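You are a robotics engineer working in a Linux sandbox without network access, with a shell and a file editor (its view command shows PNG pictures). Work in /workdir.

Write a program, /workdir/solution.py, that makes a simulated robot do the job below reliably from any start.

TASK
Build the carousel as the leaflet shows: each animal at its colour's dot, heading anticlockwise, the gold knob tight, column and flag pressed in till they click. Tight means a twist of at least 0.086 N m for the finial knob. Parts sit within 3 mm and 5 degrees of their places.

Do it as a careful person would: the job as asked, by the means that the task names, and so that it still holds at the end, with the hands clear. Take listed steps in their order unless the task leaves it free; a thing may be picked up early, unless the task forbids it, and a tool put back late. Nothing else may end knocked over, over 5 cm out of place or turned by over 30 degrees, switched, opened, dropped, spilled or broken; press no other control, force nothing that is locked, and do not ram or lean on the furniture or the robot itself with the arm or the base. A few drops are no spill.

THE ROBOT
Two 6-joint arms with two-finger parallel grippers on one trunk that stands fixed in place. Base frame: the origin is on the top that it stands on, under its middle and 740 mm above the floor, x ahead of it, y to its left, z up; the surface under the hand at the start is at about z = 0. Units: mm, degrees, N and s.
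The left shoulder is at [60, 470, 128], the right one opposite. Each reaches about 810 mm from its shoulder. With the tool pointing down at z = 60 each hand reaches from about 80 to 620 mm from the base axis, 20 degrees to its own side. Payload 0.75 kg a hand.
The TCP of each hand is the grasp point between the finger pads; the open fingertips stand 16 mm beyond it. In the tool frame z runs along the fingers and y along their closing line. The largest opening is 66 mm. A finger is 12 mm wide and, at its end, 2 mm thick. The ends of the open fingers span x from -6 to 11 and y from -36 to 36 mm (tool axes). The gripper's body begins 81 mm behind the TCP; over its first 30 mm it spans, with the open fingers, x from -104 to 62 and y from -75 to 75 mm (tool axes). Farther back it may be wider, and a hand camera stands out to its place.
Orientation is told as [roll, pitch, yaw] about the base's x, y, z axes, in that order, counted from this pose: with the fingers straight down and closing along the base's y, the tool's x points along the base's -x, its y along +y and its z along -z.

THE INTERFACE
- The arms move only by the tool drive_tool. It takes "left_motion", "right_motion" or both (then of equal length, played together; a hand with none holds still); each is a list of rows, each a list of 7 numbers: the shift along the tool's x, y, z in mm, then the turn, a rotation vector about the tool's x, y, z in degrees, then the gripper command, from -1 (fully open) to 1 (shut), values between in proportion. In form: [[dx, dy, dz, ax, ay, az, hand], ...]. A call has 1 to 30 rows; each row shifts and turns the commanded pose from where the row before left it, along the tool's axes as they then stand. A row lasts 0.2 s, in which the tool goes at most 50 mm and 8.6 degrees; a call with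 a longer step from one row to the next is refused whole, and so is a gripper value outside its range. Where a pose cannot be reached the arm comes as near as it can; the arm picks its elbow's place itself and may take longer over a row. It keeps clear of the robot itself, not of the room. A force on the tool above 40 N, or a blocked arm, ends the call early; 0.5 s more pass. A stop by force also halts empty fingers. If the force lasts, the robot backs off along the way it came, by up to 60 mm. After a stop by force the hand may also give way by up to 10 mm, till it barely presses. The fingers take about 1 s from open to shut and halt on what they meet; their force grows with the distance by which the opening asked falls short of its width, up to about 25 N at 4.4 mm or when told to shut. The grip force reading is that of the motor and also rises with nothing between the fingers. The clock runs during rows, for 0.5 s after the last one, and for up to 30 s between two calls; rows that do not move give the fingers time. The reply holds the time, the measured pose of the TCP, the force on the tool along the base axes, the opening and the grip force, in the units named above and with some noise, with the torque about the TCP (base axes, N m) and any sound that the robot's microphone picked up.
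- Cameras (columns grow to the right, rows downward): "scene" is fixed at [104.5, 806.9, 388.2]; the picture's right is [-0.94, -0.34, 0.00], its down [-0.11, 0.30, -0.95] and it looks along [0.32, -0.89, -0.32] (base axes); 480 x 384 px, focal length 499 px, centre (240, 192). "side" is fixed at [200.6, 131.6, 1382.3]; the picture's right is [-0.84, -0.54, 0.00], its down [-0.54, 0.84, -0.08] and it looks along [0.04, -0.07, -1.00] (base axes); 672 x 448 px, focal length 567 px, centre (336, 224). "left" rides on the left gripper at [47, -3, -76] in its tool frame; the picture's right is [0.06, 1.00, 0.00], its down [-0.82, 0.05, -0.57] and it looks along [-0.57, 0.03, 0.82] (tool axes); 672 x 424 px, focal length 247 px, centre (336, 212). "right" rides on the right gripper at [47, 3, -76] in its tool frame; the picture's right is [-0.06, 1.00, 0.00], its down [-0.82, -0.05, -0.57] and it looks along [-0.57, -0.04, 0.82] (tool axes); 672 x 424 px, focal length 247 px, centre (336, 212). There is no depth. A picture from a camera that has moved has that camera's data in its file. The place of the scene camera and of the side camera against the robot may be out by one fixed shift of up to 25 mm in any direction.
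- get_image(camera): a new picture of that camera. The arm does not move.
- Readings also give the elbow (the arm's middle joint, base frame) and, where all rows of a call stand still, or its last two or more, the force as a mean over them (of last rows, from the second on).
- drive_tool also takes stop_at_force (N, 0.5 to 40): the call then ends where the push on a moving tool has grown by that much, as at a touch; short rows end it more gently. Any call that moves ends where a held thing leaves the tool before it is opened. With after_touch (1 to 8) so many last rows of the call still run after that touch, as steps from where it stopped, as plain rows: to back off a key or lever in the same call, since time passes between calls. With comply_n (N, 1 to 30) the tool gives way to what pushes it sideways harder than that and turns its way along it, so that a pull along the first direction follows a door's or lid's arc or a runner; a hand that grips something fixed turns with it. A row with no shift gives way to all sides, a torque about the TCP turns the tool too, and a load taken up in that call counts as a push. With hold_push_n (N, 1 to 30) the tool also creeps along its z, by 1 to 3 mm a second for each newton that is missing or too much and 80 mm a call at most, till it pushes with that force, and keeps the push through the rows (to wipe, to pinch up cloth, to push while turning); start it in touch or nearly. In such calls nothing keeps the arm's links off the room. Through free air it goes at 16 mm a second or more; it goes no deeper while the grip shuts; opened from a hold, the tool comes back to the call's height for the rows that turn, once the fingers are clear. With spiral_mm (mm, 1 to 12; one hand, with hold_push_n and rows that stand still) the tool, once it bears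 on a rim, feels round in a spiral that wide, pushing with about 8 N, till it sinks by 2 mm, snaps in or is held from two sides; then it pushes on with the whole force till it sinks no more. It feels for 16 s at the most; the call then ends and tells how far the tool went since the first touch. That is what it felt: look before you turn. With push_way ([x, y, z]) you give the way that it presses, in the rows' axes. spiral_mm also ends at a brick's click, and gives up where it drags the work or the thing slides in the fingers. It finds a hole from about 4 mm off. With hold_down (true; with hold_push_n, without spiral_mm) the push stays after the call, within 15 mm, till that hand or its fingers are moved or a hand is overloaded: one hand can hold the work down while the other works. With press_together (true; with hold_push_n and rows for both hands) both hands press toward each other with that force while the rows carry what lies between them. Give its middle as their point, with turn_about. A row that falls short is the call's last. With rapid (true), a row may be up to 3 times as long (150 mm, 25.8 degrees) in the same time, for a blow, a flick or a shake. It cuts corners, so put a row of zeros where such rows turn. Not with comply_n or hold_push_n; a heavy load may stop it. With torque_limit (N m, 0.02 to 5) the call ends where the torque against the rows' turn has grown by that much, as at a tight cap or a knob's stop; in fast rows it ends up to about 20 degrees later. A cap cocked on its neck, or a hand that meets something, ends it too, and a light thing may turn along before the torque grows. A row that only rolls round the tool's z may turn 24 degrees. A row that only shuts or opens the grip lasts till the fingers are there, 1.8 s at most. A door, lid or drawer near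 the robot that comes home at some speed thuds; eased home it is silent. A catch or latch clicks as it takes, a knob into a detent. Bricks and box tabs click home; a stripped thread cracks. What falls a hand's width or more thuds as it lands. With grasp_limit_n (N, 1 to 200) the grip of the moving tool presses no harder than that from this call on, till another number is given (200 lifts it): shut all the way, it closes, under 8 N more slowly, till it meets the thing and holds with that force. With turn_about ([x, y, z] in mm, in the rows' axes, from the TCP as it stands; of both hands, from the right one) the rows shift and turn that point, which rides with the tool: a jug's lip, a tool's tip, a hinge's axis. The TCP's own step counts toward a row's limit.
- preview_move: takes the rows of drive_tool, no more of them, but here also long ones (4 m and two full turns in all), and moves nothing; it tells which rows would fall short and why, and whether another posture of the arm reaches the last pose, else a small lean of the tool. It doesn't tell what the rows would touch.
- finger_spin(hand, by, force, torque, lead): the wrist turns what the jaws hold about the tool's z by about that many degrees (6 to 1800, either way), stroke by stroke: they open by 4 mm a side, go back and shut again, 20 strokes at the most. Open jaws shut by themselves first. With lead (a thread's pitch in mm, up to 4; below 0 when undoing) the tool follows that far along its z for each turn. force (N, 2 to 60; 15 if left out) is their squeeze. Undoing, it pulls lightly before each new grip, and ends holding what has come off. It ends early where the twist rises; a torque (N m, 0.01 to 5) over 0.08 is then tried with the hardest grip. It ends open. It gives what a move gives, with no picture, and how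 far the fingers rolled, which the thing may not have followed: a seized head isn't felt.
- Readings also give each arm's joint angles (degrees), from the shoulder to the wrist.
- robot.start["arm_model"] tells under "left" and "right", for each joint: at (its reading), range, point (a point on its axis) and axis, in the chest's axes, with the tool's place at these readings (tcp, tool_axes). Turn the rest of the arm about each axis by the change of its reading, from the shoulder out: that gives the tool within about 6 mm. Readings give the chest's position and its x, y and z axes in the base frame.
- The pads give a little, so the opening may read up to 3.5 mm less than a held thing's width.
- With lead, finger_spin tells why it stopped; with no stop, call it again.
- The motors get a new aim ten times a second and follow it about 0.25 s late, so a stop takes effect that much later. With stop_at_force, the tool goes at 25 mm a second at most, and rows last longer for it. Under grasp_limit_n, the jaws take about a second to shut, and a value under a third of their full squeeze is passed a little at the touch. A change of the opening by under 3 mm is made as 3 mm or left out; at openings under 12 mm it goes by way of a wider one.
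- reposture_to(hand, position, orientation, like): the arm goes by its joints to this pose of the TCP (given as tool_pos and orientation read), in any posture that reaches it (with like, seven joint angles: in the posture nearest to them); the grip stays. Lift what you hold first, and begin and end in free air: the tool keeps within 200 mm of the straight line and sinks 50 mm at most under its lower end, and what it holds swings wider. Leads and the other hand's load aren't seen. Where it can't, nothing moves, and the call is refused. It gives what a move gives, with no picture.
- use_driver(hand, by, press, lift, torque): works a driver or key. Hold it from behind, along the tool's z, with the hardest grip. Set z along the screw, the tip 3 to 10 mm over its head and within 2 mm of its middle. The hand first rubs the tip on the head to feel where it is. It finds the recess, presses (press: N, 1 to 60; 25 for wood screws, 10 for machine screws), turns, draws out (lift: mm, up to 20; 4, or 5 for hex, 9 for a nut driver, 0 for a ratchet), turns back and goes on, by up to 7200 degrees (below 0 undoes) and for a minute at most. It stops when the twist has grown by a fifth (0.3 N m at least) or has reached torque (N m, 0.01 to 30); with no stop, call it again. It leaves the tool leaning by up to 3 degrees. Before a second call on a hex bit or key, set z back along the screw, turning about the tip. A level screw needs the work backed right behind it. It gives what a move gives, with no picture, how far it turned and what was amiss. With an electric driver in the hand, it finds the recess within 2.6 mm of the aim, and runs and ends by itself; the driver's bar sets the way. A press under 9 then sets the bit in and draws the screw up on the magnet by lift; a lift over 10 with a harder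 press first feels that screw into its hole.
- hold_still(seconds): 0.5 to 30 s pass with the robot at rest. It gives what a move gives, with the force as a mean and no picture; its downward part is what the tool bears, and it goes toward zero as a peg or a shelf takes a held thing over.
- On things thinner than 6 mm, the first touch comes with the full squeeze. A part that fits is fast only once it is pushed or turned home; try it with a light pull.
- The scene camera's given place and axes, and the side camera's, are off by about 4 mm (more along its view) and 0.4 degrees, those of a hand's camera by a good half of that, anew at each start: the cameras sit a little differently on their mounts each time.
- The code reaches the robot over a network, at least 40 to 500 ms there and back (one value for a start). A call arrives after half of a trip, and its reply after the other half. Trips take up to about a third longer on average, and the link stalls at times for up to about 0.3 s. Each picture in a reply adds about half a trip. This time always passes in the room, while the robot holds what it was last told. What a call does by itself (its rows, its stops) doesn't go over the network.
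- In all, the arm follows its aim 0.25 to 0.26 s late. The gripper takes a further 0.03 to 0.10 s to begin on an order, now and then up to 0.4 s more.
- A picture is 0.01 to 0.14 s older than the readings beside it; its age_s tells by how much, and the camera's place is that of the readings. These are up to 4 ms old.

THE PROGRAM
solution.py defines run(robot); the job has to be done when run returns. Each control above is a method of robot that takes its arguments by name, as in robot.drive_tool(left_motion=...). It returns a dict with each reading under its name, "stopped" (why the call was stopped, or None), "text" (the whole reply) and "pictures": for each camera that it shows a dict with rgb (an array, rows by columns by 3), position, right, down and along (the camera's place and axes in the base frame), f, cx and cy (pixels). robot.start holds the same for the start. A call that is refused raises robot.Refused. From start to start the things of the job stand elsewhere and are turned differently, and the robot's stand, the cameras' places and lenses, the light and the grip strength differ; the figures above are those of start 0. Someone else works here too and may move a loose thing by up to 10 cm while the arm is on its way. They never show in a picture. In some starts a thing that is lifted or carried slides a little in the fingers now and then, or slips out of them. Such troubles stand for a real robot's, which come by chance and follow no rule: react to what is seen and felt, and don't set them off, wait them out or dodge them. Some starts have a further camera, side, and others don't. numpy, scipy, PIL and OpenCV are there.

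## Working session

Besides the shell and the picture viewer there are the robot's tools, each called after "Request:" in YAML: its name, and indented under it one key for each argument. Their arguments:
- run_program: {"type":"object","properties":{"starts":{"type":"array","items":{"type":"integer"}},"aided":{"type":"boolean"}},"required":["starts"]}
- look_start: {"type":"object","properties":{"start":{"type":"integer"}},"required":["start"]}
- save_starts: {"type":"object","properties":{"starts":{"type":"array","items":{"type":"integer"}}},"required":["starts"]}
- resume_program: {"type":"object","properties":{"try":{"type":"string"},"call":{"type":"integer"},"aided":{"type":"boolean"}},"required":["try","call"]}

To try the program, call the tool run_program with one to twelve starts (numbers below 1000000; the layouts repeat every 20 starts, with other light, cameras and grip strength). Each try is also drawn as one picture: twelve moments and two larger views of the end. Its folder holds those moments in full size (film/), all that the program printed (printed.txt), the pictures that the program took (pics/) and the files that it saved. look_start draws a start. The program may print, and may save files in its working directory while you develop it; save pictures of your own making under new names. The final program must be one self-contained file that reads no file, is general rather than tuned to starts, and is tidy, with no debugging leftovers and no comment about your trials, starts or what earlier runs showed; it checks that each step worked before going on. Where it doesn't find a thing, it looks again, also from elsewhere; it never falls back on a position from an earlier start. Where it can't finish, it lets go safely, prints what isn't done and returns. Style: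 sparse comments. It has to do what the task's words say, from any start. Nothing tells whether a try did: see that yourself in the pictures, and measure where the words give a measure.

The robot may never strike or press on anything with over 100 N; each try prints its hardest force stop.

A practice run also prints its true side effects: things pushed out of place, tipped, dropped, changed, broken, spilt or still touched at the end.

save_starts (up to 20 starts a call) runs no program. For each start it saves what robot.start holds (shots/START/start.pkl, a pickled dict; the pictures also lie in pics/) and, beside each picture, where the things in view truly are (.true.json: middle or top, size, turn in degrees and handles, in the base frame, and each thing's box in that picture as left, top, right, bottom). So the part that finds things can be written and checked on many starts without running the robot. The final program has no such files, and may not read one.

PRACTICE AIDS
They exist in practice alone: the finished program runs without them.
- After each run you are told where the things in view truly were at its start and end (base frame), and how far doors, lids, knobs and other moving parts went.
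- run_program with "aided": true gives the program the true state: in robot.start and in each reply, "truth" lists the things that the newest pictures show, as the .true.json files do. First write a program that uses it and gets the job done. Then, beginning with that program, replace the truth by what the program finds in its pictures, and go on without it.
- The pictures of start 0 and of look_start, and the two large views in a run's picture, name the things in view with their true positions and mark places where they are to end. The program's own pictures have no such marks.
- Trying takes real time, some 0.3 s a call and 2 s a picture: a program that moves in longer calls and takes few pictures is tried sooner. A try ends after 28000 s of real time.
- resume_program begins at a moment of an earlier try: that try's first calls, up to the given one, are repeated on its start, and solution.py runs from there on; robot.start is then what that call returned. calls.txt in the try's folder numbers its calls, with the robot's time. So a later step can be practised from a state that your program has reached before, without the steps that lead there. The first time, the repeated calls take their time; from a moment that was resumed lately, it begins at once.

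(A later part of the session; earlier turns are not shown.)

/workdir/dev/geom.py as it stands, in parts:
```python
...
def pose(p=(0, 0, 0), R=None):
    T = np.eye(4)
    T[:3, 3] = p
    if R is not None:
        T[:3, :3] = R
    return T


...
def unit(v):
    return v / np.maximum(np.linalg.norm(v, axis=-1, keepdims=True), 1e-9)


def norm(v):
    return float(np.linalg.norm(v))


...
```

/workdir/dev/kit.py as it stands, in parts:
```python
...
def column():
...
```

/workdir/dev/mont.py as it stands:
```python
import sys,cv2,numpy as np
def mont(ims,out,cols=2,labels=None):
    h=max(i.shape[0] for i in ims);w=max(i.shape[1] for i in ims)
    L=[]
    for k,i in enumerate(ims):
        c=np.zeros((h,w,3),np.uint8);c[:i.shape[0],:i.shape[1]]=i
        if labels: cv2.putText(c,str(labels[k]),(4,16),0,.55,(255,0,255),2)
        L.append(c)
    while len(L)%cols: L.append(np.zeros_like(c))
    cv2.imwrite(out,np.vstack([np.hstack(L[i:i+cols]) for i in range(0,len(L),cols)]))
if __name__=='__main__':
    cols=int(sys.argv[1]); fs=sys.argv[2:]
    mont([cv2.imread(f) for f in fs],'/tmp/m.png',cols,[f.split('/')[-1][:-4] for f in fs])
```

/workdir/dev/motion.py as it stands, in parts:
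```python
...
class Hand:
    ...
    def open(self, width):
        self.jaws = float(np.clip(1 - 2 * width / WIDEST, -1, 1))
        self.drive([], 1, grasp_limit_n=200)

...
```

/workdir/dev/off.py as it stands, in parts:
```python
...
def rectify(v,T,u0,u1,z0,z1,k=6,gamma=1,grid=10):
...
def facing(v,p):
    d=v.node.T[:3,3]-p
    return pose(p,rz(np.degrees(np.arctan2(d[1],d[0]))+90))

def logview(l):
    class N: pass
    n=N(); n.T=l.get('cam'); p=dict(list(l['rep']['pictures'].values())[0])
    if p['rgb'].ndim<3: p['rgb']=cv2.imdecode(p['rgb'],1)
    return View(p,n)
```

View /tmp/m.png

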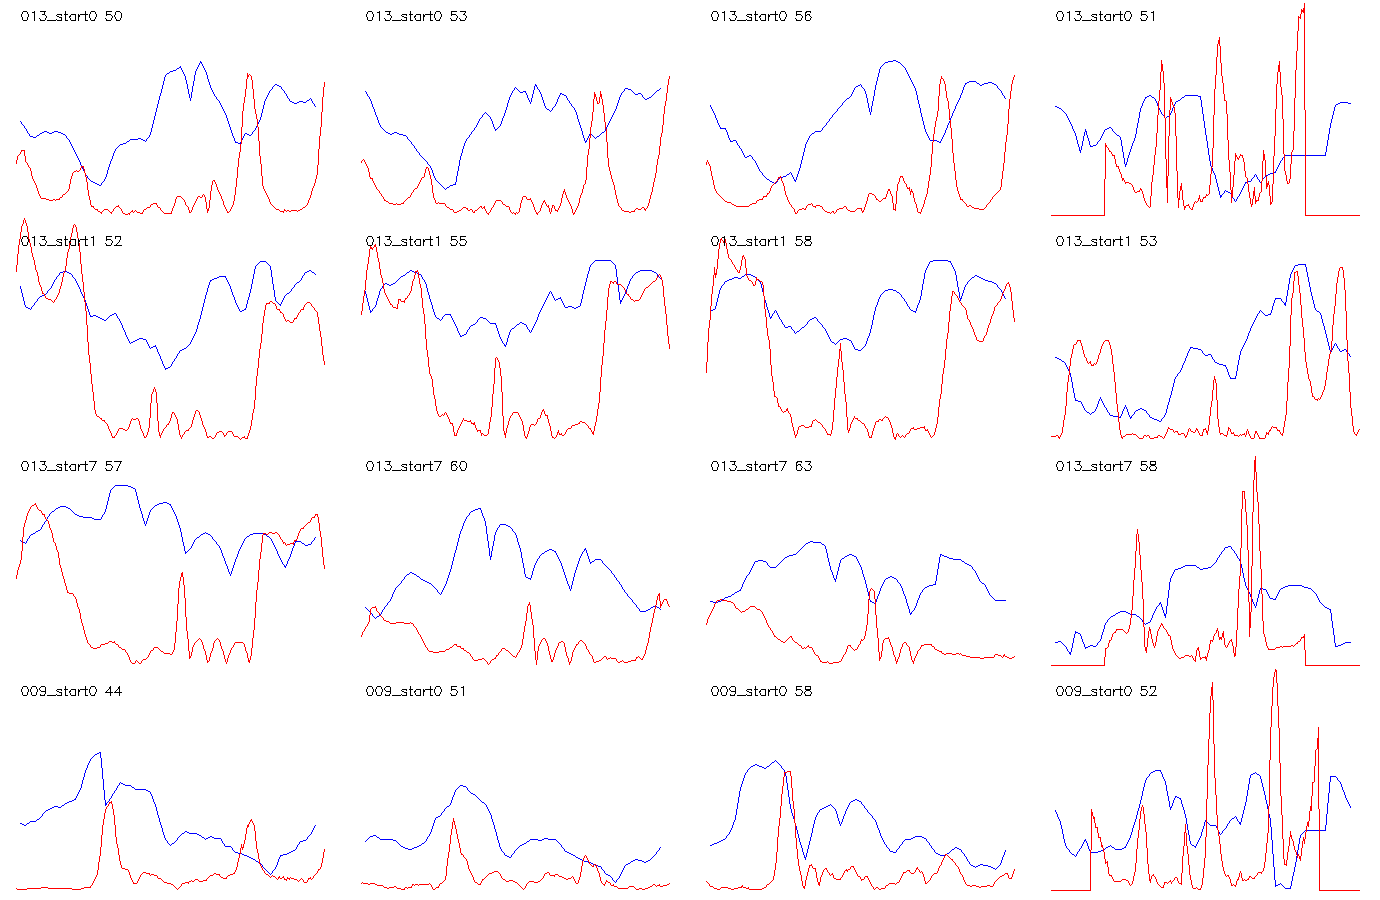

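```bash
cd /workdir/runs; for r in 013_start7 013_start11 013_start10; do echo == $r; grep "\* step\|\* press\|\* seated\|^plan.*held\|\* spiral\|shift" $r/out.txt | sed 's/   \* //; s/foot //' | cut -c1-95 | tail -42; done
```

```text
== 013_start7
plan pole left held True 1.2 [372.44  31.62  22.43] lean 23
   shift [ 0.37 -0.05]
step [ 0.25  0.69 24.84] tilt 0.2 yaw -0.0 F [ 4.4 -4.1 -0.3] t=313
step [ 0.47  1.26 24.04] tilt 0.2 yaw -0.0 F [ 7.6 -6.1  1.6] t=314
step [-0.54 -1.1  19.5 ] tilt 0.2 yaw -0.0 F [ 7.1 -7.2  0.3] t=315
step [-0.57 -1.13 19.7 ] tilt 0.2 yaw 0.0 F [ 3.6 -3.2  0.2] t=315
step [-0.48 -1.09 20.  ] tilt 0.2 yaw 0.0 F [-1.3  1.8 -2.8] t=316
step [-0.76 -0.7  20.5 ] tilt 0.0 yaw -0.0 F [-1.1  1.1 -1.1] t=317
step [-0.4   0.33 21.4 ] tilt 0.2 yaw 0.0 F [-4.1  2.6 -2.4] t=318
step [-0.08  0.53 21.7 ] tilt 0.3 yaw 0.0 F [-3.3  3.4 -2.5] t=318
step [ 0.77  2.19 21.69] tilt 0.7 yaw 0.0 F [ 4.2 -3.5  0.2] t=319
step [ 0.5   1.47 19.6 ] tilt 0.6 yaw 0.0 F [ 7.9 -6.9  4.3] t=320
step [ 0.48  1.45 19.6 ] tilt 0.7 yaw -0.0 F [ 8.4 -6.6  4.3] t=321
step [ 0.42  1.33 19.6 ] tilt 1.0 yaw -0.0 F [ 8.8 -7.8  4.2] t=322
step [ 0.59  0.93 19.5 ] tilt 1.2 yaw -0.0 F [ 8.6 -6.9  5.4] t=322
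step [ 0.52  0.81 19.5 ] tilt 1.2 yaw 0.0 F [ 8.7 -7.3  5.5] t=323
spiral [ 2.8   2.33 15.2 ] tilt 2.8 yaw 0.0 F [-3.7  2.7 10.1] t=340
plan pole left held True 1.4 [372.47  31.61  22.44] lean 29
   shift [-0.   -0.19]
step [ 0.23 -1.24 19.18] tilt 0.4 yaw -0.0 F [-4.7  4.5 -0.1] t=360
step [ 0.44 -0.95 18.59] tilt 0.4 yaw -0.0 F [-6.8  5.6  0. ] t=361
step [ 0.87 -0.42 18.19] tilt 0.4 yaw -0.0 F [-5.6  4.1  0.5] t=362
step [ 1.48 -0.41 18.3 ] tilt 0.4 yaw 0.0 F [-5.   5.3  2. ] t=363
step [ 1.61 -0.29 18.3 ] tilt 0.4 yaw -0.0 F [-3.7  2.4  3.9] t=364
step [ 1.69 -0.24 18.31] tilt 0.4 yaw 0.0 F [ 0.8 -0.3  5.9] t=364
spiral [2.68 1.55 1.31] tilt 1.1 yaw -0.0 F [ 1.8 -0.7  3.8] t=367
press 7 [ 0.72 -2.05  2.03] tilt 1.2 yaw 0.0 F [-4.8  4.6 -3. ] t=370
pressed [-0.35  0.05  1.39] tilt 0.4 yaw -0.0 F [-4.8  4.6 -3. ] t=370
seated [-0.14  0.12  1.16] tilt 0.6 yaw 0.0 F [-2.9  1.8 -2. ] t=374
plan pole left held True 0.9 [270.74   8.35  21.97] lean 21
   shift [-0.68 -1.34]
step [ 1.9   3.1  20.36] tilt 0.3 yaw -0.0 F [-0.3  2.9  1. ] t=416
step [ 0.4   1.92 19.36] tilt 0.3 yaw -0.0 F [-1.   4.5  0.6] t=417
step [ 0.39  0.71 18.37] tilt 0.4 yaw 0.0 F [-1.9  5.9  0.3] t=418
step [ 0.21  0.37 16.37] tilt 0.4 yaw -0.0 F [-1.4  3.4  0.6] t=419
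step [-0.08 -0.06 14.58] tilt 0.6 yaw -0.0 F [-1.8  4.8  0. ] t=420
step [ 0.2  -0.28 14.07] tilt 0.6 yaw -0.0 F [-0.6  5.5  1. ] t=420
step [ 0.44 -0.57 11.68] tilt 0.7 yaw 0.0 F [-1.5  7.5  1.2] t=421
spiral [ 4.32 -4.35 -1.22] tilt 2.1 yaw 0.0 F [ 3.4 -8.7 12.4] t=439
press 7 [ 4.05 -2.63  1.28] tilt 3.2 yaw -0.0 F [ 0.  -1.   3.3] t=442
pressed [ 0.66 -0.52  0.81] tilt 0.7 yaw 0.0 F [ 0.  -1.   3.3] t=442
seated [ 0.32 -0.35  1.03] tilt 0.3 yaw -0.0 F [ 0.2  1.  -3.8] t=446
== 013_start11
step [ 0.77 -0.52 19.39] tilt 0.5 yaw -0.0 F [ 2.3 -4.   0.9] t=268
step [ 0.39 -0.76 19.37] tilt 0.4 yaw -0.0 F [ 2.8 -3.5  0.4] t=269
step [ 0.07 -0.7  18.96] tilt 0.3 yaw -0.0 F [ 2.8 -4.9  0.3] t=270
step [-0.14 -0.61 18.84] tilt 0.2 yaw -0.0 F [ 3.3 -5.3  0.6] t=271
step [-0.15 -0.51 18.44] tilt 0.2 yaw -0.0 F [ 1.5 -4.9  0.7] t=272
step [-0.33 -0.61 17.13] tilt 0.1 yaw 0.1 F [ 3.6 -5.6  2.5] t=274
step [-0.4  -0.88 15.99] tilt 0.3 yaw 0.1 F [ 4.2 -6.9  1.4] t=275
step [-0.32 -0.76 15.5 ] tilt 0.3 yaw 0.1 F [ 4.2 -5.3  2.4] t=276
step [-0.23 -0.65 15.2 ] tilt 0.3 yaw 0.1 F [ 3.7 -6.2  1.3] t=277
step [-0.05 -0.49 13.68] tilt 0.4 yaw 0.1 F [ 5.5 -8.5  2.7] t=278
press 7 [-0.22 -0.65  0.73] tilt 1.5 yaw 0.1 F [ 0.   0.9 -1.5] t=281
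pressed [-0.92  0.35  0.84] tilt 1.1 yaw -0.0 F [ 0.   0.9 -1.5] t=281
seated [-0.    0.14  0.39] tilt 0.3 yaw 0.2 F [-0.3  0.8 -4.3] t=288
plan elephant left held True 0.2 [140.42 105.24  22.21] lean 5
   shift [-0. -0.]
step [ 0.08  1.62 21.25] tilt 1.6 yaw 0.8 F [ 0.5 -1.1  2.1] t=345
step [ 0.52  0.1  20.84] tilt 1.6 yaw 0.8 F [-0.4 -0.4  2.5] t=346
step [ 0.02 -0.   19.44] tilt 1.5 yaw 0.8 F [ 0.4 -2.1  3.1] t=347
step [-0.38 -0.06 19.06] tilt 1.6 yaw 0.8 F [ 1.1 -1.2  2.2] t=348
step [ 0.38  0.24 18.04] tilt 1.6 yaw 0.8 F [ 1.5 -0.1  2.5] t=350
step [ 0.43  0.65 17.74] tilt 1.7 yaw 0.7 F [ 1.1 -0.9  3.6] t=351
step [ 0.27  1.12 17.05] tilt 1.8 yaw 0.7 F [ 2.4 -3.  11. ] t=352
spiral [-0.06  0.9  -0.85] tilt 1.6 yaw 0.2 F [-0.1 -7.7 13. ] t=371
press 7 [0.22 2.01 0.21] tilt 1.0 yaw 0.4 F [-0.4  0.  -2.1] t=375
pressed [-1.01 -0.24  1.08] tilt 1.2 yaw -0.4 F [-0.4  0.  -2.1] t=375
seated [-0.09 -0.03  0.64] tilt 0.2 yaw 0.4 F [-0.3  0.3 -3.8] t=382
plan tapir left held True 1.2 [202.06 153.51  22.05] lean 3
   shift [-0.  0.]
step [-3.96  1.28 22.43] tilt 5.0 yaw -0.5 F [-0.6  1.9  0.9] t=439
step [-3.79  1.5  22.33] tilt 5.0 yaw -0.5 F [ 0.7 -1.3  1.3] t=440
step [-1.97  0.85 19.84] tilt 4.9 yaw -0.6 F [ 1.8 -3.5  2.8] t=442
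step [-1.52  0.62 18.93] tilt 4.8 yaw -0.6 F [ 1.4 -3.   2. ] t=443
step [-0.46  0.17 17.54] tilt 4.8 yaw -0.6 F [ 2.5 -2.5  0.8] t=444
step [-0.12  0.   17.24] tilt 4.7 yaw -0.6 F [ 0.4 -1.2  1.1] t=445
step [-0.68  0.64 17.02] tilt 5.0 yaw -0.6 F [ 1.4 -1.5  2. ] t=446
step [-0.45  0.57 16.02] tilt 5.0 yaw -0.6 F [ 1.6 -2.   2. ] t=447
step [-0.44  0.68 15.21] tilt 5.0 yaw -0.5 F [ 1.  -2.2  2.1] t=449
step [ 0.18  0.77 14.3 ] tilt 5.1 yaw -0.5 F [ 3.1 -3.2  2.3] t=450
step [ 0.29  0.78 13.89] tilt 5.1 yaw -0.5 F [ 1.  -2.6  6.7] t=451
press 7 [-3.22  1.62 10.83] tilt 6.0 yaw -0.1 F [-1.7  2.  -1.6] t=453
pressed [12.61 -1.38 16.32] tilt 13.9 yaw -1.5 F [-1.7  2.  -1.6] t=453
seated [ 0.06 -0.01 16.32] tilt 0.0 yaw 0.0 F [-0.1  0.5 -3.5] t=460
== 013_start10
plan pole left held True 0.2 [ 282.59 -117.53   22.27] lean 34
   shift [-0.47 -1.42]
step [-0.78 -0.8  19.17] tilt 0.4 yaw -0.0 F [-2.6  5.3  0. ] t=127
step [-0.02 -0.53 17.68] tilt 0.5 yaw 0.0 F [-3.5  6.8 -0.8] t=128
step [ 0.07 -0.49 15.88] tilt 0.6 yaw 0.0 F [-2.3  5.3  0.4] t=129
step [ 0.19 -0.43 15.49] tilt 0.6 yaw -0.0 F [-2.3  4.5  0.8] t=130
step [ 0.77 -0.77 12.8 ] tilt 0.8 yaw -0.0 F [-2.8  7.4 -0.9] t=131
spiral [ 5.8  -0.32  0.34] tilt 1.0 yaw 0.0 F [-1.   2.1  0.3] t=136
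press 7 [ 5.29 -0.27 -2.83] tilt 0.6 yaw -0.0 F [-1.6  2.   0.7] t=141
pressed [-0.01  0.09  1.01] tilt 1.6 yaw -0.0 F [-1.6  2.   0.7] t=141
seated [0.45 0.06 1.08] tilt 0.2 yaw 0.0 F [ 2.6 -6.7 -1.1] t=147
plan pole left held True 0.0 [180.95 -90.13  22.46] lean 20
   shift [-1.5   0.08]
step [-0.14  0.21 23.14] tilt 0.1 yaw -0.0 F [-1.4  7.  -1.1] t=200
step [-0.27 -0.64 23.33] tilt 0.1 yaw 0.0 F [-0.5  2.6  1.1] t=202
step [ 0.26 -1.35 23.23] tilt 0.3 yaw -0.0 F [-0.3 -1.5  2.1] t=203
step [-0.73 -0.73 20.6 ] tilt 0.1 yaw 0.0 F [ 0.8 -3.7  2.4] t=204
step [-1.28 -0.87 19.7 ] tilt 0.3 yaw 0.0 F [-0.5  0.8  1. ] t=205
step [-1.34 -0.94 19.49] tilt 0.3 yaw -0.0 F [ 0.8 -0.8  1.7] t=206
step [-1.08 -1.15 19.29] tilt 0.3 yaw 0.0 F [-0.2  1.2  0.7] t=207
step [-0.52 -1.68 19.08] tilt 0.3 yaw 0.0 F [ 1.6 -1.2  2.1] t=208
step [-0.05 -1.08 18.07] tilt 0.4 yaw -0.0 F [ 1.1 -2.   2.8] t=209
step [-0.31 -0.7  15.66] tilt 0.4 yaw -0.0 F [ 1.3 -2.7  1.9] t=210
step [-0.3  -0.7  15.36] tilt 0.4 yaw -0.0 F [ 1.2 -2.1  1.9] t=212
step [-1.14 -0.57 12.54] tilt 0.4 yaw 0.0 F [ 2.  -3.1  1.5] t=213
spiral [ 6.02 -3.77 -4.9 ] tilt 2.5 yaw -0.0 F [ 1.8 -1.5  6. ] t=230
press 7 [ 1.84 -1.87 -3.06] tilt 1.4 yaw -0.0 F [ 0.4  3.4 -0.5] t=234
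pressed [-0.08 -0.09  1.54] tilt 1.2 yaw -0.0 F [ 0.4  3.4 -0.5] t=234
seated [ 0.3  -0.05  1.05] tilt 0.3 yaw -0.0 F [ 2.8 -8.1 -1.8] t=240
```

```bash
cd /workdir/dev
cat refine.py; grep -h "reach\|blocked\|refused" ../runs/*/out.txt | cut -c1-260 | sed 's/^ *#[0-9]* //' | sort | uniq -c | sort -rn | head -12
```

```text
"refine.py RUNS funcs things [write] : refines the decimal literals of builder functions in kit.py"
from off import *
import kit,re,glob
runs=sys.argv[1].split(','); funcs=sys.argv[2].split(','); names=sys.argv[3].split(',')
src=open('kit.py').read()
spans=[]
for f in funcs:
    a=src.index('def %s('%f); b=src.index('\n\n\n',a)
    spans+=[(a+m.start(),a+m.end()) for m in re.finditer(r'(?<![\w.])\d+\.\d(?!\d)',src[a:b])]
spans.sort(); x0=np.array([float(src[a:b]) for a,b in spans]); x=x0.copy()
def text(x,fmt='%.4f'):
    s=src
    for (a,b),v in list(zip(spans,x))[::-1]: s=s[:a]+(fmt%v)+s[b:]
    return s
def build(x):
    s=text(x); s=s[:s.index('PLINTH, COLUMN')]; g={}; exec(s,g); return {n:g[n]() for n in names}
class N: pass
V=[]
for r in runs:
  for l in pickle.load(open(glob.glob('../runs/%s*'%r)[0]+'/log.pkl','rb')):
    if r=='007' and l['n']>280 and l['n'] not in (307,309,332,334): continue
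    for f in l['fits']:
        n=f[0].rstrip('0123')
        if n in names and len(f[2])>50 and f[0] in l['things']:
            nd=N(); nd.T=l['cam']; v=View(list(l['rep']['pictures'].values())[0],nd)
            T=l['things'][f[0]]; held=T[2,3]>46
            KK=lambda k:getattr(kit,k.rstrip('0123').upper()).pieces
            oth=[(KK(k),t) for k,t in l['things'].items() if k!=f[0]]+[([block(*b.T.ravel(),HAND) for b in hand_boxes(o)[:11]],t) for t,o in l['tools'].values()]
            V.append(dict(n=l['n'],name=n,v=v,g=T,T=T,oth=oth,D=spread(2.5,2.5) if held else spread(.4,.3)+spread(0,[0,0,1]),held=held))
rng=np.random.default_rng(0); V=V[:30] if names==['plinth'] else V; print(len(V),'views',len(x),'params')
for it in range(int(sys.argv[5]) if len(sys.argv)>5 else 5):
    M=build(x); h=.25; Ms=[[build(x+s*h*np.eye(len(x))[i]) for s in(1,-1)] for i in range(len(x))]
    H=np.eye(len(x))/1.5**2; g=(x0-x)/1.5**2; Q=[]
    for w in V:
        v=w['v']; P=M[w['name']]; f=Fit(v,P,w['g'],w['D'],w['oth'],rng,w['T'] if it else None); w['f']=f
        if f.quality<.3: Q.append(0); continue
        w['T']=f.T; E=f.edges; W=apply(f.T,E.X); off,found=E.match(v,v.project(W),3 if it<3 else 2)
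        J=v.slopes(W,E.n,f.T[:3,3]); o=apply(inv(f.T),v.node.T[:3,3])
        C=[p.curves(o,.4) for p in P]; who=np.concatenate([[j]*len(c[0]) for j,c in enumerate(C)])[cKDTree(np.vstack([c[0] for c in C])).query(E.X)[1]]
        A=np.zeros((len(W),len(x)))
        def key(p): return np.r_[p.r0,p.r1,p.z0,p.z1,p.at,p.sectors[1:3] if p.sectors else []] if hasattr(p,'r0') else np.r_[np.vstack(p.loops).ravel(),p.lo,p.hi]
        for i in range(len(x)):
            for j in np.unique(who):
                if np.allclose(key(Ms[i][0][w['name']][j]),key(P[j])): continue
                k=who==j
                for s,m in zip((1,-1),Ms[i]):
                    X,t=m[w['name']][j].curves(o,.4); a=cKDTree(X).query(E.X[k])[1]; d=X[a]-E.X[k]; d-=t[a]*(d*t[a]).sum(1)[:,None]
                    A[k,i]+=s*np.clip((J[k,:3]*(d@f.T[:3,:3].T)).sum(1),-5,5)/(2*h)
        wt=found/(1+(off/(1.5 if it<2 else .8))**2)**2/.4**2/(1+len(W)/100)
        Pi=np.linalg.inv(w['D']); S=np.linalg.inv(J.T@(wt[:,None]*J)+Pi); B=A.T@(wt[:,None]*J)
        H+=A.T@(wt[:,None]*A)-B@S@B.T; g+=A.T@(wt*off)-B@S@(J.T@(wt*off)+Pi@between(f.T,w['g'])); Q.append(f.quality)
    x=x+np.linalg.solve(H,g)*1.3; print(np.mean(Q).round(3),end=' ',flush=True)
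sd=np.sqrt(np.diag(np.linalg.inv(H)))
for (a,b),u,v,s in zip(spans,x0,x,sd): print('%s: %.1f>%.2f(%.2f)'%(src[a-8:a].replace('\n','').strip(),u,v,s),end=' | ')
print()
if len(sys.argv)>4 and sys.argv[4]=='write': open('kit.py','w').write(text(x,'%.1f'))
ims=[];lab=[]
for w in sorted(V,key=lambda w:-w['f'].count)[:24:2]:
    f=w['f']
    if not hasattr(f,'edges'): continue
    uv=w['v'].project(apply(f.T,f.edges.X)); half=min(200,int(np.ptp(uv,axis=0).max()/2)+10); k=170/half
    im=draw(w['v'],[(uv,f.good)],k,.7); c=np.clip((uv.min(0)+uv.max(0))/2,half,[672-half,424-half]); a=((c-half)*k).astype(int)
    ims.append(im[a[1]:a[1]+340,a[0]:a[0]+340][::-1,::-1].copy()); lab.append(w['n'])
mont(ims,'/tmp/m_%s.png'%names[0],4,lab)
      1 ['left hand out of reach, approached as far as the arm can: row 15 (row 15: the arm is stretched; short by 4.0 mm and 0.0 degrees)']
      1 ["left hand out of reach, approached as far as the arm can: row 9 (row 9: the arm would meet the robot's body; short by 8.0 mm and 0.0 degrees)"]
```

```bash
cd /workdir/dev; export OMP_NUM_THREADS=1 OPENBLAS_NUM_THREADS=1; cat > z3.py <<'E'
from off import *
ims=[];lab=[]
for run in ('013_start4','013_start7','013_start10'):
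    k=0
    for l in pickle.load(open('../runs/%s/log.pkl'%run,'rb')):
        if not any(f[0]=='pole' for f in l['fits']): continue
        for n,T in l['things'].items():
            if n.startswith('pole') and 43<T[2,3]<70 and norm(T[:2,3]-l['things']['plinth'][:2,3])<90:
                v=logview(l); k+=1
                if k in (2,3,4,5,9,10):
                    F=facing(v,T[:3,3]); z=T[:3,2]; x=unit(F[:3,0]-z*(F[:3,0]@z)); F=pose(T[:3,3],np.c_[x,np.cross(z,x),z])
                    ims.append(rectify(v,F,-6,6,-8,126,6,.8,10)); lab.append(str(l['n']))
mont(ims,'/tmp/m.png',len(ims),lab)
E
python3 z3.py
```

```text
(no output)
```

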